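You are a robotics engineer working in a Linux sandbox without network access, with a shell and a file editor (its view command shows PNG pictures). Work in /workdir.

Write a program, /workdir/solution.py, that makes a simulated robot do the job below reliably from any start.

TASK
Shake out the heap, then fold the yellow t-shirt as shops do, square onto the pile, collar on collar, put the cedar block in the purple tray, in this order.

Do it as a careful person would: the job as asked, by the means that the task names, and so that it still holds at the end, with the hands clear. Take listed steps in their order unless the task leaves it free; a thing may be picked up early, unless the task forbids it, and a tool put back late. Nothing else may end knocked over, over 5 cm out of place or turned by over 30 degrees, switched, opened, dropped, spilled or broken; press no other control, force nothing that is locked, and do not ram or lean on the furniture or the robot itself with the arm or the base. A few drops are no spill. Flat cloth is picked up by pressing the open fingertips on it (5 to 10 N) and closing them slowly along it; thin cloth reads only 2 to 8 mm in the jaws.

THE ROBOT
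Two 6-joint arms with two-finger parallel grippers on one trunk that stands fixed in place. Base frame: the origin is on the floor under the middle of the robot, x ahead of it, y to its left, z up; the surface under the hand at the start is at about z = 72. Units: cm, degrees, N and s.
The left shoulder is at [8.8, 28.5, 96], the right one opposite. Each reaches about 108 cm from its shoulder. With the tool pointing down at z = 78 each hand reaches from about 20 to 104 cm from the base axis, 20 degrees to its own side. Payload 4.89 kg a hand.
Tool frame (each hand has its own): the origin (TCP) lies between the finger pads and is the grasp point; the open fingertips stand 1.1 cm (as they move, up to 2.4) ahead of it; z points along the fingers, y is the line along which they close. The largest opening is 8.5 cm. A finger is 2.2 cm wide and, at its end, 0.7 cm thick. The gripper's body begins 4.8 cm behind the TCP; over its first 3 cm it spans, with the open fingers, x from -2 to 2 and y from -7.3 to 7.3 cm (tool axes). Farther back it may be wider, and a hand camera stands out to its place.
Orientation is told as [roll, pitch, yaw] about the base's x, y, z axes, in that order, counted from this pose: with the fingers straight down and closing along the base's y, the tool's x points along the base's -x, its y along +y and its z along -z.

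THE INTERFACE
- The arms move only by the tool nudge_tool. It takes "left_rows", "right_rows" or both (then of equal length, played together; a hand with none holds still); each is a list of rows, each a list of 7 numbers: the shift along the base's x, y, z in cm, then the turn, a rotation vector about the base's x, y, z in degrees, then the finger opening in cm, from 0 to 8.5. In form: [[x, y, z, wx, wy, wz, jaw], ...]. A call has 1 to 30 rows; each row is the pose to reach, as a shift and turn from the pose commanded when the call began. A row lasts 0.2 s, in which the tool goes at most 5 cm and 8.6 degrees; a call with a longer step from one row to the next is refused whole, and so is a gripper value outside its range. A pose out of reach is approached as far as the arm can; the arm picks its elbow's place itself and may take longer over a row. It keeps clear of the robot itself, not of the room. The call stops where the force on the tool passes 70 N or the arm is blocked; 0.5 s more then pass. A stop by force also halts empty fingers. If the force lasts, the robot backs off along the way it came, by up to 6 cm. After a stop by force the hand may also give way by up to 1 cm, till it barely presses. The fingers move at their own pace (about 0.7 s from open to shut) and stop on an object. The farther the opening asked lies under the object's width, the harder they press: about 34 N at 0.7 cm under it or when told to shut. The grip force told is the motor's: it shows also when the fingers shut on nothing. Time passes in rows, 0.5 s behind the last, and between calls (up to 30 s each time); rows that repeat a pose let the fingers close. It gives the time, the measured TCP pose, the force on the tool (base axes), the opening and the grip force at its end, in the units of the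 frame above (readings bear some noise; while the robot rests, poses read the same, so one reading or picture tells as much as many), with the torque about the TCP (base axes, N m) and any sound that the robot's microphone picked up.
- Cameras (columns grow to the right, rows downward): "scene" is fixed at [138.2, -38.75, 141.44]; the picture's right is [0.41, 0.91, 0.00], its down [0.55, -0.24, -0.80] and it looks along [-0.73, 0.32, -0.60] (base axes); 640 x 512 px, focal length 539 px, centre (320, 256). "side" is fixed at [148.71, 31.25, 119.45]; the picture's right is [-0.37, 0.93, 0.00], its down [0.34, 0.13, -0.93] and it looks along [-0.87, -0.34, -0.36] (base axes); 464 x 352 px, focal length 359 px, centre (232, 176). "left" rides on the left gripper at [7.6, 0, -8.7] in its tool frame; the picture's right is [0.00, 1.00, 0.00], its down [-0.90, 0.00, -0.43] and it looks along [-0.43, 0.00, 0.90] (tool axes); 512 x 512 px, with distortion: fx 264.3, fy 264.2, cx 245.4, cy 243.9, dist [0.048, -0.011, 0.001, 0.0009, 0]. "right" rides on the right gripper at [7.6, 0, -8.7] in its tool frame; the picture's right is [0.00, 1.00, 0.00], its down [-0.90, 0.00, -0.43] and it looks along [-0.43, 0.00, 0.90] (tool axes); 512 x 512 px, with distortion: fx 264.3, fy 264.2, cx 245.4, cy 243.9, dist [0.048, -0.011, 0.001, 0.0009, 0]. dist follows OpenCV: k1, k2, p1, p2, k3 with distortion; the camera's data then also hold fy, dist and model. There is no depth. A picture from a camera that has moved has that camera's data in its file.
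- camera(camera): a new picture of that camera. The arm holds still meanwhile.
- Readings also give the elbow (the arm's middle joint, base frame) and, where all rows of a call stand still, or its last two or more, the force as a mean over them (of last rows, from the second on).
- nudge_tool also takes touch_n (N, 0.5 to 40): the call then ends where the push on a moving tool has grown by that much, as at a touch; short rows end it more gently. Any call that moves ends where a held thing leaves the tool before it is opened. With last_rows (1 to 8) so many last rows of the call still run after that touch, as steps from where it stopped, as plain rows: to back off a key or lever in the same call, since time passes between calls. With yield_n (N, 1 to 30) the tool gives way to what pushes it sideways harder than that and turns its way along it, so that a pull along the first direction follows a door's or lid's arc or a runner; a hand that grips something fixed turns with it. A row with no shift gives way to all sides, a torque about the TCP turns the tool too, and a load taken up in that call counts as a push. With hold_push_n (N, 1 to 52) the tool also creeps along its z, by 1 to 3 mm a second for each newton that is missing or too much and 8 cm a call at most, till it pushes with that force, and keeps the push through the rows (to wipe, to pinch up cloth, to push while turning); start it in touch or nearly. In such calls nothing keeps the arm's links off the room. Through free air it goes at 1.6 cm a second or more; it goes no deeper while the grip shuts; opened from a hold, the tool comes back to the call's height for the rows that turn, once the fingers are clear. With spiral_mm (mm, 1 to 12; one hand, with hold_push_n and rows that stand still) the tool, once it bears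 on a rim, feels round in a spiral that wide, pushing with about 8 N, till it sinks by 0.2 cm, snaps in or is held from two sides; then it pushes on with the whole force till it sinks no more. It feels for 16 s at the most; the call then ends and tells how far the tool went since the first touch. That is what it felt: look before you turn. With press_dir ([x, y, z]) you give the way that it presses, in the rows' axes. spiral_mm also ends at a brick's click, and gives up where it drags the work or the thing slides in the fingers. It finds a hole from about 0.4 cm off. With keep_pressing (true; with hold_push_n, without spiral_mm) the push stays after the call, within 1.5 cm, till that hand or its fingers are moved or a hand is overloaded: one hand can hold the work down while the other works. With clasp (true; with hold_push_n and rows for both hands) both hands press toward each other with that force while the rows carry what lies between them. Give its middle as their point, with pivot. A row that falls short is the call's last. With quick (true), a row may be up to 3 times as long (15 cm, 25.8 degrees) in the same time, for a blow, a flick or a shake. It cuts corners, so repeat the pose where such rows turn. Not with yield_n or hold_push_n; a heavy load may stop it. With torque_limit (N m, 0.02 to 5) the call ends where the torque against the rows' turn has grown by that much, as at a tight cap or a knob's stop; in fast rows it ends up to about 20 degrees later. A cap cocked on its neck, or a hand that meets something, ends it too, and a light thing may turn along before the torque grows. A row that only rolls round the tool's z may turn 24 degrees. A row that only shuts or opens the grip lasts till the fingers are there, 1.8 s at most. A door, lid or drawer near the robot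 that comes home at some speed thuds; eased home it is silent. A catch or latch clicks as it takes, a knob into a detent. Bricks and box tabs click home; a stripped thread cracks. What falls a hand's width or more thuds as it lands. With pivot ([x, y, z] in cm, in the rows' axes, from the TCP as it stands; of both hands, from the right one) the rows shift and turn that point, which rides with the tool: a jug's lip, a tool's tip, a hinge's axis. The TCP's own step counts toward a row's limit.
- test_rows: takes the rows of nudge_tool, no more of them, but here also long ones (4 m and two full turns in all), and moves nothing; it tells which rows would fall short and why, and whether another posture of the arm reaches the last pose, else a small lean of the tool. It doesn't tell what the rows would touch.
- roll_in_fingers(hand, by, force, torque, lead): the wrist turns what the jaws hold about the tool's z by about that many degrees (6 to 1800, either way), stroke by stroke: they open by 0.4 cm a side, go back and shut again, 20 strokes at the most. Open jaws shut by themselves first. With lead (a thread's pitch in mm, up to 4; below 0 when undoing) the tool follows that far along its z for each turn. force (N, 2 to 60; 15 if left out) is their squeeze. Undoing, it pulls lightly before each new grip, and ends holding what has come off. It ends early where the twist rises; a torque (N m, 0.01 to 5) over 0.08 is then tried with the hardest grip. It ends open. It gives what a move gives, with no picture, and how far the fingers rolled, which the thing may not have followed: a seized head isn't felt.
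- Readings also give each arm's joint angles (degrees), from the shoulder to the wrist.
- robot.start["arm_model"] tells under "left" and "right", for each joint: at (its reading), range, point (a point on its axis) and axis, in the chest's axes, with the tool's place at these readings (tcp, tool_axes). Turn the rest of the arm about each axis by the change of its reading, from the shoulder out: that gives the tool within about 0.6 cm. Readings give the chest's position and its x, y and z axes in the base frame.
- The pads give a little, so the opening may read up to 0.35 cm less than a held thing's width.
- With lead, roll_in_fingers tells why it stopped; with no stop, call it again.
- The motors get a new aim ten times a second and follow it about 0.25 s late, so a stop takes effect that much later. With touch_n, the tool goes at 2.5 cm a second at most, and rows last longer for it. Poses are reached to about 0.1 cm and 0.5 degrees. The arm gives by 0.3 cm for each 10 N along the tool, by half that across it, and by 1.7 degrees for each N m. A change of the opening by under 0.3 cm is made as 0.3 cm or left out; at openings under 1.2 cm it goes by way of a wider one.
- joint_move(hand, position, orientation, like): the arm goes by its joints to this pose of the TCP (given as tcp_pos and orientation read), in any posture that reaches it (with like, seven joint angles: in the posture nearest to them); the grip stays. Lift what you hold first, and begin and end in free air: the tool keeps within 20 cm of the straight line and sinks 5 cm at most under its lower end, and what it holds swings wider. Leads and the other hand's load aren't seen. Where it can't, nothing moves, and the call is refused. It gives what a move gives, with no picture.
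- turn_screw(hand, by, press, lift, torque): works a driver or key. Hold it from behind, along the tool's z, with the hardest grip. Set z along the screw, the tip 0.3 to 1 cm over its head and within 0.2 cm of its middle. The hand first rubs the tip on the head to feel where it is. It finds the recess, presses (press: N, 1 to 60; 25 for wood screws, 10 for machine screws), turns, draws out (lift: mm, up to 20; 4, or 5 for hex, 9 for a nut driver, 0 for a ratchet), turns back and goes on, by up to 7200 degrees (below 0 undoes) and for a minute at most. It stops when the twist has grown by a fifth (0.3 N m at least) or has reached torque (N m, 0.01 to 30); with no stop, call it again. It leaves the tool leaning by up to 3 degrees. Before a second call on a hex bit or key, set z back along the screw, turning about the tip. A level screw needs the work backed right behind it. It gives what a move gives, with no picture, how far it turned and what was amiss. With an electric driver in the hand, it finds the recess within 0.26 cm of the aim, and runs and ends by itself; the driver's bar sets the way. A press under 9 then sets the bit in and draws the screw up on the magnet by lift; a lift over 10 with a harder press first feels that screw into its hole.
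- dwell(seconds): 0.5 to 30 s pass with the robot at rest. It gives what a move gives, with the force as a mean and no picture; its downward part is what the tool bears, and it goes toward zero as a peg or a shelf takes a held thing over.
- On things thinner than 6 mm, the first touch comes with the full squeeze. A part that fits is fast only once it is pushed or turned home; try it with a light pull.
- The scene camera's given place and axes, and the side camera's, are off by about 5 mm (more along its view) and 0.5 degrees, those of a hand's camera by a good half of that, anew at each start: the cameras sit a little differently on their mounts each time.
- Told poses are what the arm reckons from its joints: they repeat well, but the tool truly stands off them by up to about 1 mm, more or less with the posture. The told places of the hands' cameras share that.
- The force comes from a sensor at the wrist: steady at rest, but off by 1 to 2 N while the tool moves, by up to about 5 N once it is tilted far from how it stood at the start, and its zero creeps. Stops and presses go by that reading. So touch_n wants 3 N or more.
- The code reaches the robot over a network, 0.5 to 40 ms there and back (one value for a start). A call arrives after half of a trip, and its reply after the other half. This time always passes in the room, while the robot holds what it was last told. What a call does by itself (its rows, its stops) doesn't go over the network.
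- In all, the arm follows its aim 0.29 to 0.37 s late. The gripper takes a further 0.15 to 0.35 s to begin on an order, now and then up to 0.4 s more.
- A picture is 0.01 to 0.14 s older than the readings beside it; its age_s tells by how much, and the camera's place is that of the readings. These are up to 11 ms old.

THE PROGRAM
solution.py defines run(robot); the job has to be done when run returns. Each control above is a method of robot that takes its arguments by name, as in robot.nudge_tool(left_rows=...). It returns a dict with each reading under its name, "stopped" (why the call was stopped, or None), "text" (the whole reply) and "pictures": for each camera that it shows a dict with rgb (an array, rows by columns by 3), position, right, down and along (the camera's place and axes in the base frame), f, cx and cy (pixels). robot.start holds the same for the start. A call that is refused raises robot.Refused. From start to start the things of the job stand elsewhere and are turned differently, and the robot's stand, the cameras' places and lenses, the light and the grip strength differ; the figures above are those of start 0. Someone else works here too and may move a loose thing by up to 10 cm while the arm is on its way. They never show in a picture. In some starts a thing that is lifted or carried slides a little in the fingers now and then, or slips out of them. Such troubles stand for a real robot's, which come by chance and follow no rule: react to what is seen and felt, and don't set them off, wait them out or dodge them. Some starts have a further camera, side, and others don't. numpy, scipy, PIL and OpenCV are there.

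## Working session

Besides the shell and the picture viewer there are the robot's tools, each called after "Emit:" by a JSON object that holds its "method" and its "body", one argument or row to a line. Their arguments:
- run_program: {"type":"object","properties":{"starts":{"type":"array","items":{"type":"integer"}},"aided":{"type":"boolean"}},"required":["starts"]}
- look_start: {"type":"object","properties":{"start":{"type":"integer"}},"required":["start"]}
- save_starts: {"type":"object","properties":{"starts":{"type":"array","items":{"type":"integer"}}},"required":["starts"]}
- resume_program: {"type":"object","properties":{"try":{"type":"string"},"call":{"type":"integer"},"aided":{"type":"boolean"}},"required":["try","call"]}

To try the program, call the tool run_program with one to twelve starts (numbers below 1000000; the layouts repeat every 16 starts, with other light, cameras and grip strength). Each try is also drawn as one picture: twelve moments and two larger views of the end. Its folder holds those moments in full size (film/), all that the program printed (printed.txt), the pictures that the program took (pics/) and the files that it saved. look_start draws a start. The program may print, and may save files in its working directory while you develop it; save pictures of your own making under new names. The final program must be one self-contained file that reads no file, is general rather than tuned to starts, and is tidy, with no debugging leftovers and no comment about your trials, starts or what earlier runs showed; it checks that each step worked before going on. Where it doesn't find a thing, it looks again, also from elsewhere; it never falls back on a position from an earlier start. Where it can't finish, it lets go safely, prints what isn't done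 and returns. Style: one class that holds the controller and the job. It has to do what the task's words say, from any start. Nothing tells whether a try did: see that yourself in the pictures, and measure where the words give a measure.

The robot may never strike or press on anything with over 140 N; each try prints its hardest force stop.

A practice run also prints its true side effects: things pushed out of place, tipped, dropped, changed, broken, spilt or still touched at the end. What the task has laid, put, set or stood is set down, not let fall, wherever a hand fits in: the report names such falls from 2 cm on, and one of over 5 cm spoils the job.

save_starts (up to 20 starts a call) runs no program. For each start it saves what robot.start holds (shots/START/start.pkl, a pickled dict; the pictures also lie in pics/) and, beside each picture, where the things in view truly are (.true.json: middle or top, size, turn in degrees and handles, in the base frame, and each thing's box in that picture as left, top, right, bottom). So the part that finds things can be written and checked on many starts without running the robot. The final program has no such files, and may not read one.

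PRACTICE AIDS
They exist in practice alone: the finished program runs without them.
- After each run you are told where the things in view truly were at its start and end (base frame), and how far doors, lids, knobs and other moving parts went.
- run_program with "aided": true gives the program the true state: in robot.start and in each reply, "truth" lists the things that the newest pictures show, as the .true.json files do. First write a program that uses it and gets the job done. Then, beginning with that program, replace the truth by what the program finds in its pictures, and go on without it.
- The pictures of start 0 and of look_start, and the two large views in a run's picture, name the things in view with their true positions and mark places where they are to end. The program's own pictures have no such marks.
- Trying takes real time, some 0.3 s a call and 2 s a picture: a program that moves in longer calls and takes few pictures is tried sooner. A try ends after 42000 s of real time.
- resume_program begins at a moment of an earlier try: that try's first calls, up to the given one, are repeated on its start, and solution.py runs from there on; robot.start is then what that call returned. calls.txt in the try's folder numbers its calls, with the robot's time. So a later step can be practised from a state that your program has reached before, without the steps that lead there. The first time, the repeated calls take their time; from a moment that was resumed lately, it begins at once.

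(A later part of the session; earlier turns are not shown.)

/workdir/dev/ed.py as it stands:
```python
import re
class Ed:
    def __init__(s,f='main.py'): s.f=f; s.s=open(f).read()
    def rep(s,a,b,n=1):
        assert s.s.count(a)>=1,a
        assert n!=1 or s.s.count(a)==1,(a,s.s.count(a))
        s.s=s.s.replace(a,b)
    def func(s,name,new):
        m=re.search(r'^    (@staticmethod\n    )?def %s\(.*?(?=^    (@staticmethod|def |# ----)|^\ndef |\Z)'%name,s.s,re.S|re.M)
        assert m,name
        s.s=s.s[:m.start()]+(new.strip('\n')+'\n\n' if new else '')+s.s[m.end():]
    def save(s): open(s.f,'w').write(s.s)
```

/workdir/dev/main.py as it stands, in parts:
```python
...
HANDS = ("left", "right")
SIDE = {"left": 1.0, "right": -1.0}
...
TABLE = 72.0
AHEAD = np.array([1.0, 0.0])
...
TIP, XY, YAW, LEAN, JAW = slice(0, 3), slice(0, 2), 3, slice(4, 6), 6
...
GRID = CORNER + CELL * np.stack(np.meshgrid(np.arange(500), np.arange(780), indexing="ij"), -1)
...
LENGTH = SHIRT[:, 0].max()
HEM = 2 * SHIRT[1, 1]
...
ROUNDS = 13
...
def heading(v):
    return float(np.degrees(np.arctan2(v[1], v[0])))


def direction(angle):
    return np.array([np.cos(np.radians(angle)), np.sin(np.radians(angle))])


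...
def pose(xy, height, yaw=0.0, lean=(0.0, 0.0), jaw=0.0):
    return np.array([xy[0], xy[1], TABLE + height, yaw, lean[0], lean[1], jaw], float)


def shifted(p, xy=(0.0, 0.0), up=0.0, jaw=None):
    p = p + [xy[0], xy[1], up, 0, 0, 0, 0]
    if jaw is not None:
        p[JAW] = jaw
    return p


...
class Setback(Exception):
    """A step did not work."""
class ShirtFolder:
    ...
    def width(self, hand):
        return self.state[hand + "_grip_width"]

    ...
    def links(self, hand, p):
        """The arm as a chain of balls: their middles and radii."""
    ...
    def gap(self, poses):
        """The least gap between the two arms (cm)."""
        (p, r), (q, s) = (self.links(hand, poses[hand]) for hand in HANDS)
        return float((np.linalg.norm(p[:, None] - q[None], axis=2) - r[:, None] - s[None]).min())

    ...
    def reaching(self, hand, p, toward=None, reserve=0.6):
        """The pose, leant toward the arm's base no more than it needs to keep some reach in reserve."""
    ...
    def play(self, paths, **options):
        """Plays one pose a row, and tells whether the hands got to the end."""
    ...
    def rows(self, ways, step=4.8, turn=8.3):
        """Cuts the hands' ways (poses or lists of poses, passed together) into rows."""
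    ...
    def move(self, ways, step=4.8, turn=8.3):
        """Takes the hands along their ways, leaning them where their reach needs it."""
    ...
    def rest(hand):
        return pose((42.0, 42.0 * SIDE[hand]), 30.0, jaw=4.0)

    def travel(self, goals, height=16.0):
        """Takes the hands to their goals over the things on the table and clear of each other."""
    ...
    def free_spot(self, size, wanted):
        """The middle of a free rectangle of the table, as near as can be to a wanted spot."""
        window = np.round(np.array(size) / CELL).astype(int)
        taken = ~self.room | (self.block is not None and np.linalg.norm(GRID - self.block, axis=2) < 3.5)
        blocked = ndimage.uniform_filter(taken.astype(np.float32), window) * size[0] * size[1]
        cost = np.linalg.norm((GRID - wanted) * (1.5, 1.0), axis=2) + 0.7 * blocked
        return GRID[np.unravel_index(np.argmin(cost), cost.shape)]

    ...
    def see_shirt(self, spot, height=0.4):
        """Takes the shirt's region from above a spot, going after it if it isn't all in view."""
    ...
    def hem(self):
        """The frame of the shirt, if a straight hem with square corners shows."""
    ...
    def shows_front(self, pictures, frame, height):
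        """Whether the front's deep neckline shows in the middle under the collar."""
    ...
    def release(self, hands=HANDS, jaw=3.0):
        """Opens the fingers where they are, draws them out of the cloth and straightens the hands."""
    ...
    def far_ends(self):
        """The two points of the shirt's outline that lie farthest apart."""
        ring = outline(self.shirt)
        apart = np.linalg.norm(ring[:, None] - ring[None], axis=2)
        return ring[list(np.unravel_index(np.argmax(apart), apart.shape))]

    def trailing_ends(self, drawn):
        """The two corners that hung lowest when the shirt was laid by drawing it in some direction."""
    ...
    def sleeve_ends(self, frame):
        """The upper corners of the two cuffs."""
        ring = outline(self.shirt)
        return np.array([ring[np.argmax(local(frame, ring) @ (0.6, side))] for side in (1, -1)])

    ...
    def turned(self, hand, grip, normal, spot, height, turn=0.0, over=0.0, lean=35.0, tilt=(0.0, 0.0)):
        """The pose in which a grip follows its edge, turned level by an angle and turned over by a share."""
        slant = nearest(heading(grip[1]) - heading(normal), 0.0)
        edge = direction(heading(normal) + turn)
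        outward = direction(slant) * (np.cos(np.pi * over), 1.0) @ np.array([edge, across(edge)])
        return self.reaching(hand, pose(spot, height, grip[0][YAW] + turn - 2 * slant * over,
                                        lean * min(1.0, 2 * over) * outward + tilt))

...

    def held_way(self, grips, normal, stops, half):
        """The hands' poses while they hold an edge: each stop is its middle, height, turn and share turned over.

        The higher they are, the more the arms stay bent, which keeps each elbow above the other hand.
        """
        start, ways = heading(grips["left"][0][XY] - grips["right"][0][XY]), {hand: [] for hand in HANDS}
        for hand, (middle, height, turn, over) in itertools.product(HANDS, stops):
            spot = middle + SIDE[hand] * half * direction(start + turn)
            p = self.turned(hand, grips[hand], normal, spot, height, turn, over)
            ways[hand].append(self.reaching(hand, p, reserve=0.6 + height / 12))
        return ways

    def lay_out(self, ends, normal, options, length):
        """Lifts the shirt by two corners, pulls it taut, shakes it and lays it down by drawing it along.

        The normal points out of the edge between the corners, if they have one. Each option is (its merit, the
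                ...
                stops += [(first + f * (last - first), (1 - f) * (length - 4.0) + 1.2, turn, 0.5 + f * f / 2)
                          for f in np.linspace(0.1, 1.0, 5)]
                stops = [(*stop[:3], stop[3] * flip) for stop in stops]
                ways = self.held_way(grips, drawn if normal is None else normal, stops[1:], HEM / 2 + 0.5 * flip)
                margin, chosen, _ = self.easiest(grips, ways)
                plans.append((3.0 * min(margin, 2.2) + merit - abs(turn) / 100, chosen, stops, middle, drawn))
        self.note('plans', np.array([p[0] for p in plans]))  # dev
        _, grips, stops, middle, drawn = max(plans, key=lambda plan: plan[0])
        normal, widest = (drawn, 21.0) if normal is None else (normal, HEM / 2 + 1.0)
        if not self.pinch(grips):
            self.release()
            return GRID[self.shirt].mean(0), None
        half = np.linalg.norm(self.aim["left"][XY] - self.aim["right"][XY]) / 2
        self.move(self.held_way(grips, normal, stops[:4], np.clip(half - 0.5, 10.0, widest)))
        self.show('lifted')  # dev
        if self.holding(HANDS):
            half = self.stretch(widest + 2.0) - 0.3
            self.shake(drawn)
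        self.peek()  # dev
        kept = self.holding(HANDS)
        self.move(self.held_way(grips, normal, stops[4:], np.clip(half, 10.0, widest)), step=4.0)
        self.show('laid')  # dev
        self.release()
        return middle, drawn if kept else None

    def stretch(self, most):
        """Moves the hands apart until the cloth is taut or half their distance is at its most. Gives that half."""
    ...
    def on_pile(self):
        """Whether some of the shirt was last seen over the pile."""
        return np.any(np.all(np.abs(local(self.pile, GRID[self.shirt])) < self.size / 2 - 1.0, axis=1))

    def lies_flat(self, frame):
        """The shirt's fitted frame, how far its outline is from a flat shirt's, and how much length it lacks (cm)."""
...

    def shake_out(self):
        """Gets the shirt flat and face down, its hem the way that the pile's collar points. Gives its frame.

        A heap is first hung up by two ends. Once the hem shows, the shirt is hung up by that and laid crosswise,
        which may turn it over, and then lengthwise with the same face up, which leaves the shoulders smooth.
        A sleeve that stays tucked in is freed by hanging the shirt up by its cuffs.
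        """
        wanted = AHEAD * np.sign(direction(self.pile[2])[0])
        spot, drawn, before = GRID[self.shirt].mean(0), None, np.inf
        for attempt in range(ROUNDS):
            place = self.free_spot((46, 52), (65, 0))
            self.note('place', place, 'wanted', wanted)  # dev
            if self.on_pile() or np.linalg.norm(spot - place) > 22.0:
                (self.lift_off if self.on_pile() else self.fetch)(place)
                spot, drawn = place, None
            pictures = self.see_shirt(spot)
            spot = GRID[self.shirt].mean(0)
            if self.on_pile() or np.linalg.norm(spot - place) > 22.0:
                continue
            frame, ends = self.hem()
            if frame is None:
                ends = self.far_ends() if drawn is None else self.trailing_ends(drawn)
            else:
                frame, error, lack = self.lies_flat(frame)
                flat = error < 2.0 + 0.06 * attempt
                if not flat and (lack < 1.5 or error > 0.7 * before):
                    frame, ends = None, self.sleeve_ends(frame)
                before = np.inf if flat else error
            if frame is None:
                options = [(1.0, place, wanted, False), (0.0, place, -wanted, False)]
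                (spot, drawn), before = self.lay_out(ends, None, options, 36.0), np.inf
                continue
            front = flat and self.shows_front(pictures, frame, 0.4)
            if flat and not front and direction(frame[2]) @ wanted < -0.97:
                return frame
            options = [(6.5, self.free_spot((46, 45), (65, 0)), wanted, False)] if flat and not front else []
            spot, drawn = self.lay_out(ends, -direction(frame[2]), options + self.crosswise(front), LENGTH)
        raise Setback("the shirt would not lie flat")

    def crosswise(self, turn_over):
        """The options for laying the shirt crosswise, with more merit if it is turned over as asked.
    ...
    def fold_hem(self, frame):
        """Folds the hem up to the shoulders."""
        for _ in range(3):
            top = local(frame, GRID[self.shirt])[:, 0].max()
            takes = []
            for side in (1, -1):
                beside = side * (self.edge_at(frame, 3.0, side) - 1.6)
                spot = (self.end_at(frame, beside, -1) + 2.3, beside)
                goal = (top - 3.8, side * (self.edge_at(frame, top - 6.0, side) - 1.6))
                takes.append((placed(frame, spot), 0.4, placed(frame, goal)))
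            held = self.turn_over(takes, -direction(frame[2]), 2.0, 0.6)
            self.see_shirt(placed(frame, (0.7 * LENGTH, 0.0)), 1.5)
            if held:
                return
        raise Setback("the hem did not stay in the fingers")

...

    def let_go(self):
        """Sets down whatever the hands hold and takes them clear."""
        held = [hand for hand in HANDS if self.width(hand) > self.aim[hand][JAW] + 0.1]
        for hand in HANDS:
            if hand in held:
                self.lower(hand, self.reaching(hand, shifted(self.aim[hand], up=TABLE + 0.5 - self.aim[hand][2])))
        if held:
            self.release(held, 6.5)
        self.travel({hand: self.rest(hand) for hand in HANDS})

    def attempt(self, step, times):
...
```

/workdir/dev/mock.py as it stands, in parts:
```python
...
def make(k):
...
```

```bash
cd /workdir && cat runs/025_start306/log.txt | cut -c1-200 | grep -v "down\|pinched\|lifted\|taut\|laid\|short\|open" | sed -n 150,260p
```

```text
[ 6830 843.2] flat [55.1, 17.2, -74.2] 0.91 3.12 -0.85
[ 6830 843.2] plans [6.9, 5.9]
[ 7033 868.3] place [65.0, 0.0] wanted [-1.0, -0.0]
[ 7036 870.9] snap 32 [59.4, 2.3] 997
[ 7036 870.9] hems [(np.float32(0.73), array([  74.3,    2.5, -177.9])), (np.float32(1.28), array([ 59.9,  19.6, -98. ]))]
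[ 7036 870.9] flat [74.8, 3.1, -178.1] 12.63 13.7 13.34
[ 7037 870.9] plans [-3.2, -8.0, -3.1, -1.1, -7.6, -2.6, -3.2, -8.0, -3.1, -1.1, -7.6, -2.6]
[ 7230 896.4] place [65.0, 0.0] wanted [-1.0, -0.0]
[ 7235 901.7] snap 33 [60.4, 5.3] 1406
[ 7235 901.7] hems [(np.float32(0.73), array([ 60. , -15.4,  88.7])), (np.float32(2.58), array([ 78.2,  -0.4, 168.9])), (np.float32(2.72), array([  68.3,   21.3, -115.6])), (np.float32(3.69), array([ 
[ 7235 901.7] flat [60.4, -15.9, 89.0] 1.52 1.27 -0.48
[ 7235 901.7] front [85.5999984741211, 70.30000305175781]
[ 7236 901.7] plans [-21.4, -29.1, -0.8, -21.4, -29.1, -0.8, 0.7, 5.5, -0.8, 0.7, 5.5, -0.8]
[ 7419 926.9] place [65.0, 0.0] wanted [-1.0, -0.0]
[ 7423 930.0] snap 34 [60.7, -2.7] 1347
[ 7423 930.0] hems [(np.float32(2.69), array([ 71.7, -16.1, 132.8])), (np.float32(2.43), array([  76.3,    7. , -157.4])), (np.float32(0.77), array([ 56.1,  17.3, -77.3]))]
[ 7423 930.0] flat [56.5, 17.8, -77.3] 1.05 2.67 -0.58
[ 7423 930.0] front [8.600000381469727, 6.300000190734863]
[ 7424 930.0] plans [12.3, 6.9, -36.9, -41.9, 12.3, 6.9, -36.9, -41.9, 6.9, -0.8, -2.2, 6.9, -0.8, -2.2]
[ 7620 956.2] place [65.0, 0.0] wanted [-1.0, -0.0]
[ 7624 960.7] snap 35 [64.7, 1.1] 1416
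[ 7624 960.7] hems [(np.float32(1.89), array([ 61.7, -17.5,  82.1])), (np.float32(2.38), array([  81.4,    9.8, -159.5])), (np.float32(0.94), array([43.8, -0.2,  2.4]))]
[ 7624 960.7] flat [43.5, -0.3, 2.6] 0.84 1.08 -0.06
[ 7624 960.7] front [9.0, 10.699999809265137]
[ 7624 960.7] take 2.44 13.68
[ 7624 960.7] take 33.25 20.04
[ 7625 960.7] plans [1.5, -4.1, 2.6, 2.6]
[ 7704 971.8]   folded | [ 76.8 -0.5 73.3 2.9 0.3 -33.5] F [0.0, -0.3, 0.1] T [0.0, 0.0] w 0.28 j 38 38 | [ 45.9 3.2 73.1 2.5 1.8 -34.9] F [-1.9, -1.0, 1.1] T [1.0, -27.0] w 0.31 j 22 -22
[ 7724 976.7] snap 36 [64.5, -2.8] 1079
[ 7724 976.7] side [43.1, 0.2, 2.5] [8.5, 8.7, 8.9, 8.8, 9.0, 8.9, 9.1, 9.1, 9.0, 8.9, 9.1, 9.0, 9.0, 9.1, 9.1, 9.0, 9.0, 8.9, 8.8, 8.8, 8.9, 8.9, 8.8, 8.7, 8.7]
[ 7724 976.7] take 2.31 13.05
[ 7724 976.7] take 33.98 19.22
[ 7724 976.7] plans [2.6, 2.6, 1.7, -2.1]
[ 7801 987.2]   folded | [45.5 -3.8 73.3 2.8 -1.4 34.7] F [0.5, -2.2, 0.2] T [20.0, 7.0] w 0.31 j 30 30 | [77. 2.7 73.2 2.6 -3. 33.3] F [1.5, -0.5, 1.3] T [10.0, 24.0] w 0.37 j 34 -34
[ 7820 992.1] snap 37 [64.2, 0.7] 755
[ 7820 992.1] side [43.1, 0.1, 1.8] [8.7, 8.7, 9.0, 8.8, 8.9, 8.9, 9.0, 9.0, 9.0, 8.8, 8.9, 8.9, 8.7, 8.8, 8.8, 8.6, 8.7, 8.7, 8.8, 9.1, 9.1, 9.1, 9.2, 9.2, 9.3]
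[ 7820 992.1] SIDES [43.1, 0.1, 1.8]
[ 7820 992.1] plans [2.2, 2.2, -10.6, -10.6]
[ 7906 1004.4]   folded | [ 81.8 8.5 74.1 -88.3 21.1 4.7] F [0.1, -3.0, -0.2] T [14.0, 9.0] w 0.31 j -78 -78 | [82.4 -6.3 74. 91.8 18.5 -3.8] F [-0.6, 0.3, 1.5] T [18.0, -8.0] w 0.31 j -80 80
[ 7933 1009.8] snap 38 [74.5, 1.1] 375
[ 7933 1009.8] HEM
[ 7936 1012.6] pile [77.6, -40.7, -178.2] [22.7, 18.9]
[ 7936 1012.6] package [74.8, 0.9, -177.7] [21.4, 18.8] 0.06
[ 7936 1012.6] margin [4.6, 4.6, 4.6, 4.6]
[ 8047 1024.0]   hung | [ 80.2 9.1 97.6 -87.6 -1.2 24.6] F [0.0, -2.7, -1.2] T [10.0, 0.0] w 0.68 j -80 -80 | [ 80.9 -6.7 97.6 -87.7 0. -0.3] F [-0.5, 1.2, -0.2] T [3.0, -8.0] w 0.68 j 104 -104
[ 8101 1028.6]   over | [ 67.7 -33.1 96.7 -88.1 -1.3 25. ] F [-0.4, -2.6, -1.5] T [7.0, -3.0] w 0.68 j -48 -48 | [ 68.2 -48.8 96.6 -88.1 0.2 0.2] F [0.6, 1.2, -0.1] T [5.0, 8.0] w 0.68 j 70 -69
[ 8214 1042.0] snap 39 [78.6, -40.8] 366
[ 8214 1042.0] on pile [-0.8, 0.2] -3.64 [20.8, 19.1] 0.08 [[-2.2, 0.0], [0.3, 0.2]] 0.86
[ 8214 1042.0] front [67.19999694824219]
[ 8216 1043.9] snap 40 [78.6, -40.8] 366
[ 8216 1043.9] found [94.6, -40.2] -90.0 14.5 7.25
[ 8220 1047.7] snap 41 [78.6, -40.8] 366
[ 8220 1047.7] found [92.1, 31.0] -68.2 5.15 3.76
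[ 8227 1055.5]   gripped | [92.1 31. 72.3 21.9 -0.1 -0.2] F [0.6, -0.7, -1.3] T [8.0, 11.0] w 4.8 j 20 20 | [ 42. -42. 102. 0.2 -0. 0.1] F [0.0, -0.3, 0.0] T [6.0, 1.0] w 4.03 j -22 22
[ 8227 1055.5] block [2.0, 1.5] 8.0 0.0 True
[ 8231 1059.1]   carried | [62. 0.1 73.7 -0.1 0.1 -0. ] F [0.7, -0.1, -0.6] T [0.0, 13.0] w 4.8 j 26 26 | [ 42. -42. 102. 0.2 -0. 0.1] F [0.2, -0.1, 0.0] T [2.0, 3.0] w 4.03 j -22 22
[ 8233 1060.6]   set | [62. 0. 72.4 -0.1 -0. -0.1] F [0.1, -0.3, 1.1] T [11.0, 5.0] w 4.8 j 26 26 | [ 42. -42. 102. 0.2 -0. 0.1] F [0.5, 0.0, 0.2] T [2.0, 5.0] w 4.03 j -22 22
[ 8239 1066.9] snap 42 [78.6, -40.8] 366
[ 8239 1066.9] found [94.6, -40.1] 90.0 14.75 7.25
[ 8242 1070.0] snap 43 [78.6, -40.8] 366
[ 8242 1070.0] found [61.9, 0.1] 90.0 4.75 3.75
[ 8249 1078.0]   gripped | [ 42. 42. 102. 0.3 0.1 0. ] F [0.0, -0.9, -0.5] T [11.0, 1.0] w 4.03 j -22 -22 | [61.9 0.1 72.2 0.1 0.2 0.3] F [0.1, 0.4, -0.3] T [-5.0, 2.0] w 4.8 j 26 -26
[ 8249 1078.0] block [2.0, 1.5] 8.0 0.0 True
[ 8255 1083.5]   carried | [ 42. 42. 102. 0.3 0.1 0. ] F [-0.3, -1.0, -1.1] T [13.0, -2.0] w 4.03 j -22 -22 | [ 94.7 -40. 76.8 0.1 0.1 0.2] F [0.6, 0.1, 0.6] T [0.0, 8.0] w 4.8 j -7 7
[ 8259 1085.9]   set | [ 42. 42. 102. 0.3 0.1 0. ] F [0.4, -0.6, -1.1] T [6.0, 6.0] w 4.03 j -22 -22 | [ 94.7 -40. 72.9 0.1 0.1 0.2] F [-0.2, 0.2, 1.1] T [2.0, 0.0] w 4.8 j -7 7
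[ 8264 1091.4] snap 44 [78.6, -40.8] 366
[ 8264 1091.4] found [94.6, -40.1] 90.0 14.75 7.25
[ 8265 1092.5] snap 45 [78.6, -40.8] 366
[ 8265 1092.5] found [95.2, -40.2] 90.0 5.0 3.5
[ 8268 1096.3] END
```

```bash
cd /workdir && for d in runs/02[2-5]_*; do echo -n "$d "; grep -h "package\|on pile" $d/log.txt | cut -c13- | sed 's/package \[[^]]*\]/P/' | tr '\n' ' ' | cut -c1-260; echo; done
```

```text
runs/023_start105 ] P [21.9, 18.3] 0.07 ] on pile [0.9, 0.2] 8.89 [24.8, 17.7] 0.19 [[1.3, 0.0], [-0.2, -0.8]] 

runs/024_start153 ] P [21.7, 18.6] 0.07 ] on pile [2.0, 0.2] -4.38 [22.6, 19.2] 0.08 [[1.5, 0.4], [-2.3, -0.0]] 0.55 ] on pile [0.9, 0.0] -1.3 [23.8, 19.5] 0.12 [[1.0, -0.1], [-0.6, 0.2]] 1.09 

runs/024_start169 ] P [21.1, 18.1] 0.05 ] on pile [0.9, -0.1] -2.1 [20.0, 19.0] 0.08 [[-0.5, -0.2], [-2.3, 0.3]] 1.03 3] P [21.4, 18.6] 0.07 7] on pile [0.8, 0.6] 0.94 [21.6, 18.8] 0.08 [[0.1, 0.6], [-1.6, -0.9]] 0.64 

runs/024_start205 ] P [21.9, 18.4] 0.06 ] on pile [0.1, 0.3] 1.48 [22.4, 19.4] 0.11 [[0.0, 0.6], [-0.2, -0.3]] 1.17 

runs/024_start206 ] P [21.5, 18.9] 0.06 ] on pile [-0.6, 0.2] 0.58 [21.4, 19.5] 0.11 [[-1.4, 0.4], [-0.2, -0.0]] 0.83 

runs/024_start210 ] P [22.0, 19.7] 0.07 ] on pile [0.5, -0.1] -0.91 [23.1, 21.5] 0.13 [[0.3, 0.9], [-0.6, 1.1]] 1.22 ] P [22.1, 18.7] 0.07 ] on pile [1.3, 0.0] -1.87 [23.5, 18.5] 0.07 [[1.0, -0.5], [-1.1, -0.3]] 0.53 ] on pile [0.6, 0.0] -1.82 [23.7, 18.5] 0.08 [[0.5, -0.6], [-

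runs/024_start212 ] P [22.2, 18.0] 0.06 ] on pile [-0.9, -0.2] -1.49 [21.3, 18.8] 0.09 [[-1.8, -0.4], [0.3, 0.2]] 0.91 

runs/024_start217 ] P [21.2, 18.2] 0.04 ] on pile [1.5, -0.3] -7.12 [22.4, 18.4] 0.1 [[0.7, -0.5], [-1.0, 0.3]] 0.6 ] on pile [1.1, -0.4] -3.24 [22.7, 18.4] 0.12 [[0.8, -0.9], [-0.7, 0.3]] 1.02 ] on pile [0.8, -0.5] -1.76 [22.5, 18.8] 0.13 [[0.5, -0.9], [-0.7, 0.4]] 1.25 

runs/024_start243 ] P [22.3, 18.0] 0.07 ] on pile [0.1, -1.4] -3.82 [22.7, 18.6] 0.07 [[0.2, -1.4], [-0.3, 1.4]] 0.62 

runs/024_start56 ] P [21.3, 18.7] 0.06 ] on pile [0.3, -0.0] -1.02 [22.3, 19.1] 0.12 [[-0.3, -0.2], [-0.7, 0.1]] 0.98 

runs/024_start59 ] P [22.0, 18.8] 0.07 ] on pile [-0.5, 0.2] -0.03 [22.2, 19.1] 0.09 [[-0.9, 0.1], [0.2, -0.3]] 0.74 

runs/024_start60 ] P [21.8, 18.2] 0.06 ] on pile [1.3, 0.4] -3.53 [23.1, 18.8] 0.1 [[1.1, 0.2], [-1.0, -0.1]] 1.12 ] on pile [0.7, 0.2] -0.36 [23.8, 18.9] 0.11 [[1.1, 0.2], [-0.2, -0.2]] 1.7 ] P [21.2, 18.5] 0.05 ] on pile [0.0, -0.4] -3.99 [21.6, 19.7] 0.14 [[-0.9, -0.3], [-1

runs/024_start83 ] P [21.7, 18.8] 0.07 ] on pile [-0.8, -1.0] 3.74 [22.4, 20.4] 0.16 [[-1.0, -0.1], [0.4, 1.0]] 1.87 ] P [21.9, 18.6] 0.08 ] on pile [-0.5, -1.1] -0.85 [22.7, 19.3] 0.13 [[-0.8, -1.2], [0.4, 0.9]] 1.08 

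runs/025_start1604 ] P [21.7, 18.1] 0.05 ] on pile [-0.2, 0.2] 0.9 [21.4, 18.0] 0.07 [[-0.7, -0.2], [-0.5, -0.7]] 0.53 ] P [21.4, 18.5] 0.05 ] on pile [-0.2, -0.1] -0.24 [21.7, 18.8] 0.07 [[-0.6, -0.3], [-0.2, -0.0]] 0.5 

runs/025_start304 ] P [21.7, 18.7] 0.07 ] on pile [-0.1, -0.4] -3.97 [21.8, 20.1] 0.11 [[-0.1, -0.3], [-0.0, 1.2]] 1.05 

runs/025_start305 ] P [21.8, 18.4] 0.06 ] on pile [-0.2, 0.4] 1.0 [21.9, 18.9] 0.11 [[-0.7, 0.3], [-0.2, -0.6]] 0.77 

runs/025_start306 ] P [21.3, 18.0] 0.06 ] on pile [-1.0, 0.2] -3.76 [20.5, 18.1] 0.08 [[-1.8, -0.3], [0.1, -0.3]] 0.79 6] P [21.4, 18.8] 0.06 0] on pile [-0.8, 0.2] -3.64 [20.8, 19.1] 0.08 [[-2.2, 0.0], [0.3, 0.2]] 0.86 

runs/025_start307 ] P [22.3, 18.3] 0.07 ] on pile [0.0, -1.2] -1.31 [23.0, 19.0] 0.12 [[0.0, -1.2], [0.2, 1.3]] 1.06 

runs/025_start309 ] P [21.8, 18.0] 0.06 ] on pile [0.5, -0.4] -1.42 [23.3, 18.0] 0.09 [[0.5, -1.1], [-0.1, -0.1]] 0.63 

runs/025_start310 ] P [22.2, 18.4] 0.07 ] on pile [1.4, 0.2] -0.89 [22.8, 19.4] 0.09 [[1.1, 0.3], [-1.7, -0.0]] 1.14 

runs/025_start311 ] P [22.4, 18.8] 0.1 ] on pile [0.7, -1.0] -2.43 [22.8, 19.1] 0.12 [[0.3, -0.9], [-0.4, 1.2]] 1.35 

runs/025_start313 ] P [21.8, 18.1] 0.05 ] on pile [1.7, -0.2] 0.53 [21.8, 18.7] 0.09 [[1.1, -0.3], [-2.3, -0.0]] 0.9 ] on pile [1.2, -0.2] 0.95 [22.1, 18.7] 0.1 [[0.8, -0.2], [-1.6, -0.0]] 1.06 

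runs/025_start316 ] P [21.6, 18.7] 0.06 ] on pile [0.6, -0.6] -5.48 [23.8, 19.8] 0.14 [[0.4, -0.4], [-0.5, 1.4]] 1.15 

runs/025_start317 ] P [21.7, 18.5] 0.06 ] on pile [0.1, -0.0] 0.28 [22.2, 18.9] 0.09 [[-0.2, -0.2], [-0.5, -0.1]] 0.64 

runs/025_start329 ] P [22.0, 18.3] 0.05 ] on pile [2.7, 0.1] 1.05 [23.1, 18.0] 0.08 [[2.7, -0.4], [-2.6, -0.4]] 0.6 ] on pile [1.4, -0.1] -0.13 [24.5, 18.3] 0.09 [[2.1, -0.5], [-0.6, -0.3]] 0.93 ] on pile [0.7, -0.2] 0.71 [24.7, 18.2] 0.08 [[1.4, -0.6], [0.2, -0.3]] 0.67 
```

```bash
cd /workdir/dev && cat > t35.py <<'EOF'
from mock import *
N='upper fore w1 w2 hand palm lens fing'.split()
def which(self,poses):
    (p, r), (q, s) = (self.links(hand, poses[hand]) for hand in HANDS)
    D=np.linalg.norm(p[:, None] - q[None], axis=2) - r[:, None] - s[None]; i,j=np.unravel_index(D.argmin(),D.shape)
    return '%5.1f %s/%s'%(D.min(),N[i//12][:2],N[j//12][:2])
r,b=make(210)
for h in (15,15.7):
  for y,z in ((17.2,47),(28.4,44.8),(24.3,36),(15,27)):
    print(h,y,z,end=': ')
    for rl,rr_ in ((0,0),(1,1),(1,0),(2,0),(2,1),(2,2),(3,0),(3,1)):
      l,rr=[b.reaching(k,pose((60+s*h,y),z,yaw),reserve=.6+z/12*m) for k,s,yaw,m in(('left',1,-136,rl),('right',-1,-46,rr_))]
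      print((rl,rr_),which(b,{'left':l,'right':rr}),end=' | ')
    print()
EOF
python t35.py
```

```text
   start        t  2.1 gap  33.5 spare  25.2 twist   22 
15 17.2 47: (0, 0)  -0.2 up/le | (1, 1)   3.4 up/le | (1, 0)   3.5 up/le | (2, 0)   3.6 w2/w2 | (2, 1)   4.2 w2/w2 | (2, 2)   7.0 w2/w2 | (3, 0)   1.9 w2/ha | (3, 1)   2.4 w2/ha | 
15 28.4 44.8: (0, 0)   1.9 fo/le | (1, 1)   0.8 up/le | (1, 0)   1.9 fo/le | (2, 0)   2.8 fo/le | (2, 1)   3.7 up/le | (2, 2)   2.7 up/le | (3, 0)   3.6 fo/le | (3, 1)   5.0 fo/le | 
15 24.3 36: (0, 0)   3.5 up/w1 | (1, 1)   3.5 up/w1 | (1, 0)   3.5 up/w1 | (2, 0)   3.5 up/w1 | (2, 1)   3.5 up/w1 | (2, 2)   3.7 up/w1 | (3, 0)   3.5 up/w1 | (3, 1)   3.5 up/w1 | 
15 15 27: (0, 0)   7.2 up/w1 | (1, 1)   7.2 up/w1 | (1, 0)   7.2 up/w1 | (2, 0)   7.2 up/w1 | (2, 1)   7.2 up/w1 | (2, 2)   7.2 up/w1 | (3, 0)   7.2 up/w1 | (3, 1)   7.2 up/w1 | 
15.7 17.2 47: (0, 0)  -1.6 up/le | (1, 1)   2.6 up/le | (1, 0)   2.6 up/le | (2, 0)   4.7 w2/w2 | (2, 1)   4.8 w2/w2 | (2, 2)   6.5 up/le | (3, 0)   3.0 w2/ha | (3, 1)   3.1 w2/ha | 
15.7 28.4 44.8: (0, 0)   0.8 up/le | (1, 1)  -0.6 up/le | (1, 0)   0.8 up/le | (2, 0)   2.7 fo/le | (2, 1)   2.9 up/le | (2, 2)   1.9 up/le | (3, 0)   3.4 fo/le | (3, 1)   4.8 fo/le | 
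15.7 24.3 36: (0, 0)   2.6 up/w1 | (1, 1)   2.6 up/w1 | (1, 0)   2.6 up/w1 | (2, 0)   2.6 up/w1 | (2, 1)   2.6 up/w1 | (2, 2)   2.7 up/w1 | (3, 0)   2.6 up/w1 | (3, 1)   2.6 up/w1 | 
15.7 15 27: (0, 0)   6.4 up/w1 | (1, 1)   6.4 up/w1 | (1, 0)   6.4 up/w1 | (2, 0)   6.4 up/w1 | (2, 1)   6.4 up/w1 | (2, 2)   6.4 up/w1 | (3, 0)   6.4 up/w1 | (3, 1)   6.4 up/w1 | 
```

```bash
cd /workdir/dev && cp main.py main_025.py && (python t5.py 208 209 210 211 212 213 217 218 221 > t5a.out 2>&1 &) ; sleep 3; cat > e47.py <<'EOF'
from ed import Ed
e=Ed()
e.func('held_way','''
    def held_way(self, grips, normal, stops, half):
        """The hands' poses while they hold an edge: each stop is its middle, height, turn and share turned over.

        The higher and the closer they are, the more the arms stay bent, which keeps each elbow above the other hand.
        """
        start, way = heading(grips["left"][0][XY] - grips["right"][0][XY]), []
        for middle, height, turn, over in stops:
            poses = {hand: self.turned(hand, grips[hand], normal, middle + SIDE[hand] * half * direction(start + turn),
                                       height, turn, over) for hand in HANDS}
            choices = [{hand: self.reaching(hand, p, reserve=0.6 + height * share) for hand, p in poses.items()}
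                       for share in (1 / 12, 1 / 6)]
            way.append(max(choices, key=lambda choice: min(self.gap(choice), 2.0)))
        return {hand: [poses[hand] for poses in way] for hand in HANDS}
''')
e.rep('''        normal, widest = (drawn, 21.0) if normal is None else (normal, HEM / 2 + 1.0)
''','''        normal, widest = (drawn, 22.0) if normal is None else (normal, HEM / 2 + 0.5)
''')
e.rep("half = self.stretch(widest + 2.0) - 0.3","half = self.stretch(widest) - 0.3")
e.rep("self.move(self.held_way(grips, normal, stops[:4], np.clip(half - 0.5, 10.0, widest)))","self.move(self.held_way(grips, normal, stops[:4], np.clip(half, 10.5, widest) - 0.5))")
e.rep("goal = (top - 3.8,","goal = (top - 4.6,")
e.func('shake_out','''
    def shake_out(self):
        """Gets the shirt flat and face down, its hem the way that the pile's collar points. Gives its frame.

        A heap is first hung up by two ends. Once the hem shows, the shirt is hung up by that and laid crosswise,
        which may turn it over, and then lengthwise with the same face up, which leaves the shoulders smooth.
        A sleeve that stays tucked in is freed by hanging the shirt up by its cuffs.
        """
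        wanted, turns = AHEAD * np.sign(direction(self.pile[2])[0]), itertools.cycle((0, 90, 0, -90))
        spot, drawn, before = GRID[self.shirt].mean(0), None, np.inf
        for attempt in range(ROUNDS):
            place = self.free_spot((46, 52), (65, 0))
            self.note('place', place, 'wanted', wanted)  # dev
            if self.on_pile() or np.linalg.norm(spot - place) > 22.0:
                (self.lift_off if self.on_pile() else self.fetch)(place)
                spot, drawn = place, None
            pictures = self.see_shirt(spot)
            spot = GRID[self.shirt].mean(0)
            if self.on_pile() or np.linalg.norm(spot - place) > 22.0:
                continue
            frame, ends = self.hem()
            if frame is None:
                ends = self.far_ends() if drawn is None else self.trailing_ends(direction(heading(drawn) + next(turns)))
            else:
                frame, error, lack = self.lies_flat(frame)
                spread = error < 3.3
                front = spread and self.shows_front(pictures, frame, 0.4)
                in_place = spread and not front and direction(frame[2]) @ wanted < -0.97
                if in_place and error < 2.0 + 0.06 * attempt:
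                    return frame
                if in_place or not spread and (lack < 1.5 or error > 0.7 * before):
                    frame, ends = None, self.sleeve_ends(frame)
                before = np.inf if spread else error
            if frame is None:
                options = [(1.0, place, wanted, False), (0.0, place, -wanted, False)]
                (spot, drawn), before = self.lay_out(ends, None, options, 36.0), np.inf
            else:
                options = [(6.5, self.free_spot((46, 45), (65, 0)), wanted, False)] if spread and not front else []
                spot, drawn = self.lay_out(ends, -direction(frame[2]), options + self.crosswise(front), LENGTH)
        raise Setback("the shirt would not lie flat")
''')
e.func('let_go','''
    def let_go(self):
        """Sets down whatever the hands hold and takes them clear."""
        held = {hand: self.reaching(hand, shifted(p, up=TABLE + 0.5 - p[2])) for hand, p in self.aim.items()
                if self.width(hand) > p[JAW] + 0.1}
        if held:
            self.play(self.rows(held, step=0.5), touch_n=4.0)
            self.release(held, 6.5)
        self.travel({hand: self.rest(hand) for hand in HANDS})
''')
e.save()
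EOF
python e47.py && python t5.py 208 209 210 211 212 213 217 218 221 > t5b.out 2>&1; sleep 5; diff <(cut -c1-130 t5a.out) <(cut -c1-130 t5b.out) | grep -v "^[0-9-]" | grep "side\|final\|then\|sleeves" | head -150; grep -c "<<<<" t5a.out t5b.out
```

```text
<    side [60.  6.] [ 0. -1.] t 62.0 gap   3.4 spare   2.7 twist  137 
<      final False [65.  0.] [-1. -0.] t 88.3 gap   3.9 spare   2.3 twist  126 
<      final True [60.  -1.8] [-0.2  1. ] t113.8 gap   2.8 spare   1.6 twist  117 
<        then [65.  0.] [-1. -0.] t138.5 gap   4.9 spare   2.3 twist  126 
<    side [60.  6.] [ 0. -1.] t166.4 gap   5.2 spare   2.7 twist  120 
<      final False [65.  0.] [-1. -0.] t191.3 gap   2.5 spare   2.3 twist  126 
<      final True [60.  -1.8] [-0.2  1. ] t216.8 gap   2.8 spare   1.6 twist  117 
<        then [65.  0.] [-1. -0.] t241.5 gap   4.9 spare   2.3 twist  126 
>    side [60.  6.] [ 0. -1.] t 62.0 gap   3.4 spare   2.6 twist  137 
>      final False [65.  0.] [-1. -0.] t 88.3 gap   3.9 spare   2.2 twist  126 
>      final True [60.  -1.8] [-0.2  1. ] t113.8 gap   2.9 spare   1.6 twist  116 
>        then [65.  0.] [-1. -0.] t138.5 gap   5.1 spare   2.2 twist  125 
>    side [60.  6.] [ 0. -1.] t166.4 gap   5.1 spare   2.5 twist  120 
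>      final False [65.  0.] [-1. -0.] t191.3 gap   2.4 spare   2.2 twist  126 
>      final True [60.  -1.8] [-0.2  1. ] t216.8 gap   2.9 spare   1.6 twist  116 
>        then [65.  0.] [-1. -0.] t241.5 gap   5.1 spare   2.2 twist  125 
<    side [60.   9.8] [ 0. -1.] t 67.2 gap   5.7 spare   1.3 twist  121 
<      final False [65.   8.8] [1. 0.] t 93.5 gap   3.0 spare   3.5 twist  110 
<      final True [60.   9.8] [ 0. -1.] t117.4 gap   2.0 spare   2.6 twist   51 
<        then [65.   8.8] [1. 0.] t143.7 gap   3.0 spare   3.5 twist  110 
<    side [69.8 -6. ] [0. 1.] t167.4 gap   3.6 spare   0.7 twist  136 
<      final False [65.   8.8] [1. 0.] t195.0 gap   3.5 spare   0.6 twist  109 
<      final True [60.   9.8] [-0.2 -1. ] t220.6 gap   2.2 spare   0.6 twist  111 
>    side [60.   9.8] [ 0. -1.] t 67.2 gap   5.4 spare   1.3 twist  121 
>      final False [65.   8.8] [1. 0.] t 93.5 gap   2.9 spare   3.5 twist  110 
>      final True [60.   9.8] [ 0. -1.] t117.4 gap   2.0 spare   2.4 twist   51 
>        then [65.   8.8] [1. 0.] t143.7 gap   2.8 spare   3.5 twist  110 
>    side [69.8 -6. ] [0. 1.] t167.4 gap   3.6 spare   0.8 twist  136 
>      final False [65.   8.8] [1. 0.] t195.0 gap   3.4 spare   0.6 twist  108 
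>      final True [60.   9.8] [-0.2 -1. ] t220.6 gap   2.3 spare   0.6 twist  111 
<    side [60.  6.] [ 0. -1.] t 62.8 gap   3.4 spare   2.7 twist  137 
<      final False [65.  0.] [-1. -0.] t 89.1 gap   3.9 spare   2.3 twist  126 
<      final True [60. -2.] [-0.2  1. ] t114.6 gap   2.9 spare   1.6 twist  117 
<        then [65.  0.] [-1. -0.] t139.3 gap   5.0 spare   2.3 twist  126 
<    side [60.  6.] [ 0. -1.] t167.2 gap   5.2 spare   2.7 twist  120 
<      final False [65.  0.] [-1. -0.] t192.1 gap   2.5 spare   2.3 twist  126 
<      final True [60. -2.] [-0.2  1. ] t217.6 gap   2.9 spare   1.6 twist  117 
<        then [65.  0.] [-1. -0.] t242.3 gap   5.0 spare   2.3 twist  126 
>    side [60.  6.] [ 0. -1.] t 62.8 gap   3.4 spare   2.6 twist  137 
>      final False [65.  0.] [-1. -0.] t 89.1 gap   3.9 spare   2.2 twist  126 
>      final True [60. -2.] [-0.2  1. ] t114.6 gap   3.0 spare   1.6 twist  116 
>        then [65.  0.] [-1. -0.] t139.3 gap   5.2 spare   2.2 twist  125 
>    side [60.  6.] [ 0. -1.] t167.2 gap   5.1 spare   2.5 twist  120 
>      final False [65.  0.] [-1. -0.] t192.1 gap   2.4 spare   2.2 twist  126 
>      final True [60. -2.] [-0.2  1. ] t217.6 gap   3.0 spare   1.6 twist  116 
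>        then [65.  0.] [-1. -0.] t242.3 gap   5.2 spare   2.2 twist  125 
<    side [60.  6.] [ 0. -1.] t 66.0 gap   5.2 spare   2.7 twist  119 
<      final False [65.  0.] [1. 0.] t 92.3 gap   2.5 spare   2.3 twist  107 
>    side [60.  6.] [ 0. -1.] t 66.0 gap   5.1 spare   2.5 twist  119 
>      final False [65.  0.] [1. 0.] t 92.3 gap   2.4 spare   2.3 twist  107 
<    side [60.  6.] [ 0. -1.] t166.6 gap   3.4 spare   2.7 twist  137 
<      final False [65.  0.] [1. 0.] t194.3 gap   4.4 spare   2.3 twist  107 
>    side [60.  6.] [ 0. -1.] t166.6 gap   3.4 spare   2.6 twist  137 
>      final False [65.  0.] [1. 0.] t194.3 gap   4.2 spare   2.3 twist  107 
<    sleeves [1. 0.] t 41.3 gap  14.3 spare   6.3 twist   21 
<    side [60.  6.] [ 0. -1.] t 67.2 gap   5.2 spare   2.7 twist  123 
<      final False [65.   0.2] [1. 0.] t 93.5 gap   2.5 spare   2.3 twist  107 
<      final True [60.   1.2] [-0.2  1. ] t117.2 gap   1.6 spare   1.6 twist   73 
>    sleeves [1. 0.] t 41.3 gap  14.3 spare   6.3 twist   22 
>    side [60.  6.] [ 0. -1.] t 67.2 gap   5.1 spare   2.5 twist  123 
>      final False [65.   0.2] [1. 0.] t 93.5 gap   2.4 spare   2.3 twist  107 
>      final True [60.   1.2] [-0.2  1. ] t117.2 gap   1.7 spare   1.6 twist   73 
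<    side [60.   1.2] [0. 1.] t168.0 gap   2.0 spare   0.6 twist  130 
<      final False [65.   0.2] [1. 0.] t194.7 gap   5.2 spare   0.7 twist  101 
<      final True [60.   7.8] [ 0. -1.] t218.2 gap   3.2 spare   0.6 twist   59 
<        then [65.   0.2] [1. 0.] t244.5 gap   5.2 spare   2.8 twist  109 
>    side [60.  6.] [ 0. -1.] t168.0 gap   3.4 spare   2.6 twist  137 
>      final False [65.   0.2] [1. 0.] t195.7 gap   4.2 spare   2.3 twist  107 
>      final True [60.   1.2] [-0.2  1. ] t219.4 gap   1.7 spare   1.6 twist   73 
>        then [65.   0.2] [1. 0.] t246.3 gap   2.6 spare   0.5 twist  110 
<    side [59.5  2.8] [0. 1.] t 62.2 gap   2.1 spare   0.7 twist  128 
<      final False [65.   2.2] [-1. -0.] t 88.5 gap   3.5 spare   0.7 twist  124 
<      final True [60.  8.] [ 0. -1.] t114.7 gap   2.8 spare   0.6 twist  113 
<        then [65.   2.2] [-1. -0.] t139.6 gap   4.1 spare   2.3 twist  128 
<    side [60.  6.] [ 0. -1.] t167.5 gap   5.2 spare   2.7 twist  125 
<      final False [65.   2.2] [-1. -0.] t192.4 gap   2.5 spare   2.3 twist  128 
<      final True [60.  3.] [-0.2  1. ] t217.9 gap   1.1 spare   1.6 twist  119 
<        then [65.   2.2] [-1. -0.] t242.6 gap   3.1 spare   2.2 twist  124 
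>    side [60.  6.] [ 0. -1.] t 62.2 gap   3.5 spare   2.6 twist  137 
>      final False [65.   2.2] [-1. -0.] t 88.5 gap   3.9 spare   2.2 twist  128 
>      final True [60.  3.] [-0.2  1. ] t114.0 gap   1.2 spare   1.6 twist  119 
>        then [65.   2.2] [-1. -0.] t138.7 gap   3.2 spare   2.2 twist  124 
>    side [60.  6.] [ 0. -1.] t166.6 gap   5.1 spare   2.5 twist  125 
>      final False [65.   2.2] [-1. -0.] t191.5 gap   2.4 spare   2.2 twist  128 
>      final True [60.  3.] [-0.2  1. ] t217.0 gap   1.2 spare   1.6 twist  119 
>        then [65.   2.2] [-1. -0.] t241.7 gap   3.2 spare   2.2 twist  124 
<    side [60.  6.] [ 0. -1.] t 63.0 gap   3.4 spare   2.7 twist  137 
<      final False [65.  0.] [-1. -0.] t 89.3 gap   3.9 spare   2.3 twist  126 
<      final True [59.5 -2.2] [-0.2  1. ] t114.8 gap   2.8 spare   1.6 twist  117 
<        then [65.  0.] [-1. -0.] t139.5 gap   5.0 spare   2.3 twist  126 
<    side [60.  6.] [ 0. -1.] t167.4 gap   5.2 spare   2.7 twist  120 
<      final False [65.  0.] [-1. -0.] t192.3 gap   2.5 spare   2.3 twist  126 
<      final True [59.5 -2.2] [-0.2  1. ] t217.8 gap   2.8 spare   1.6 twist  117 
<        then [65.  0.] [-1. -0.] t242.5 gap   5.0 spare   2.3 twist  126 
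>    side [60.  6.] [ 0. -1.] t 63.0 gap   3.4 spare   2.6 twist  137 
>      final False [65.  0.] [-1. -0.] t 89.3 gap   3.9 spare   2.2 twist  126 
>      final True [59.5 -2.2] [-0.2  1. ] t114.8 gap   2.9 spare   1.6 twist  116 
>        then [65.  0.] [-1. -0.] t139.5 gap   5.2 spare   2.2 twist  125 
>    side [60.  6.] [ 0. -1.] t167.4 gap   5.1 spare   2.5 twist  120 
>      final False [65.  0.] [-1. -0.] t192.3 gap   2.4 spare   2.2 twist  126 
>      final True [59.5 -2.2] [-0.2  1. ] t217.8 gap   2.9 spare   1.6 twist  116 
>        then [65.  0.] [-1. -0.] t242.5 gap   5.2 spare   2.2 twist  125 
<    side [65. -6.] [0. 1.] t 69.5 gap   4.6 spare   2.7 twist  126 
<      final False [70.5 -2. ] [1. 0.] t 96.7 gap   2.4 spare   0.5 twist  108 
>    side [65. -6.] [0. 1.] t 69.5 gap   4.3 spare   2.5 twist  126 
>      final False [70.5 -2. ] [1. 0.] t 96.7 gap   2.3 spare   0.5 twist  108 
<    side [65. -3.] [ 0. -1.] t174.0 gap   0.5 spare   0.7 twist  130 
<      final False [70.5 -2. ] [1. 0.] t201.8 gap   5.2 spare   0.6 twist  104 
<      final True [65. -6.] [0. 1.] t226.2 gap   2.1 spare   0.5 twist   56 
<        then [70.5 -2. ] [1. 0.] t253.4 gap   2.5 spare   0.5 twist  108 
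>    side [65. -6.] [0. 1.] t174.0 gap   3.2 spare   0.8 twist  136 
>      final False [70.5 -2. ] [1. 0.] t202.6 gap   2.5 spare   0.5 twist  108 
>      final True [68.8 -3. ] [-0.2 -1. ] t227.2 gap   2.5 spare   0.5 twist   75 
>        then [70.5 -2. ] [1. 0.] t255.2 gap   0.7 spare   0.5 twist  113 
<    side [62.8  6. ] [ 0. -1.] t 66.2 gap   5.0 spare   2.7 twist  120 
<      final False [68.2  0. ] [1. 0.] t 92.5 gap   2.5 spare   0.7 twist  108 
>    side [62.8  6. ] [ 0. -1.] t 66.2 gap   4.7 spare   2.5 twist  120 
>      final False [68.2  0. ] [1. 0.] t 92.5 gap   2.3 spare   0.7 twist  108 
<    side [62.8  6. ] [ 0. -1.] t166.8 gap   2.3 spare   2.2 twist  137 
<      final False [68.2  0. ] [1. 0.] t194.5 gap   4.3 spare   0.7 twist  108 
>    side [62.8  6. ] [ 0. -1.] t166.8 gap   2.7 spare   2.3 twist  137 
>      final False [68.2  0. ] [1. 0.] t194.5 gap   4.1 spare   0.7 twist  108 
t5a.out:0
t5b.out:0
```

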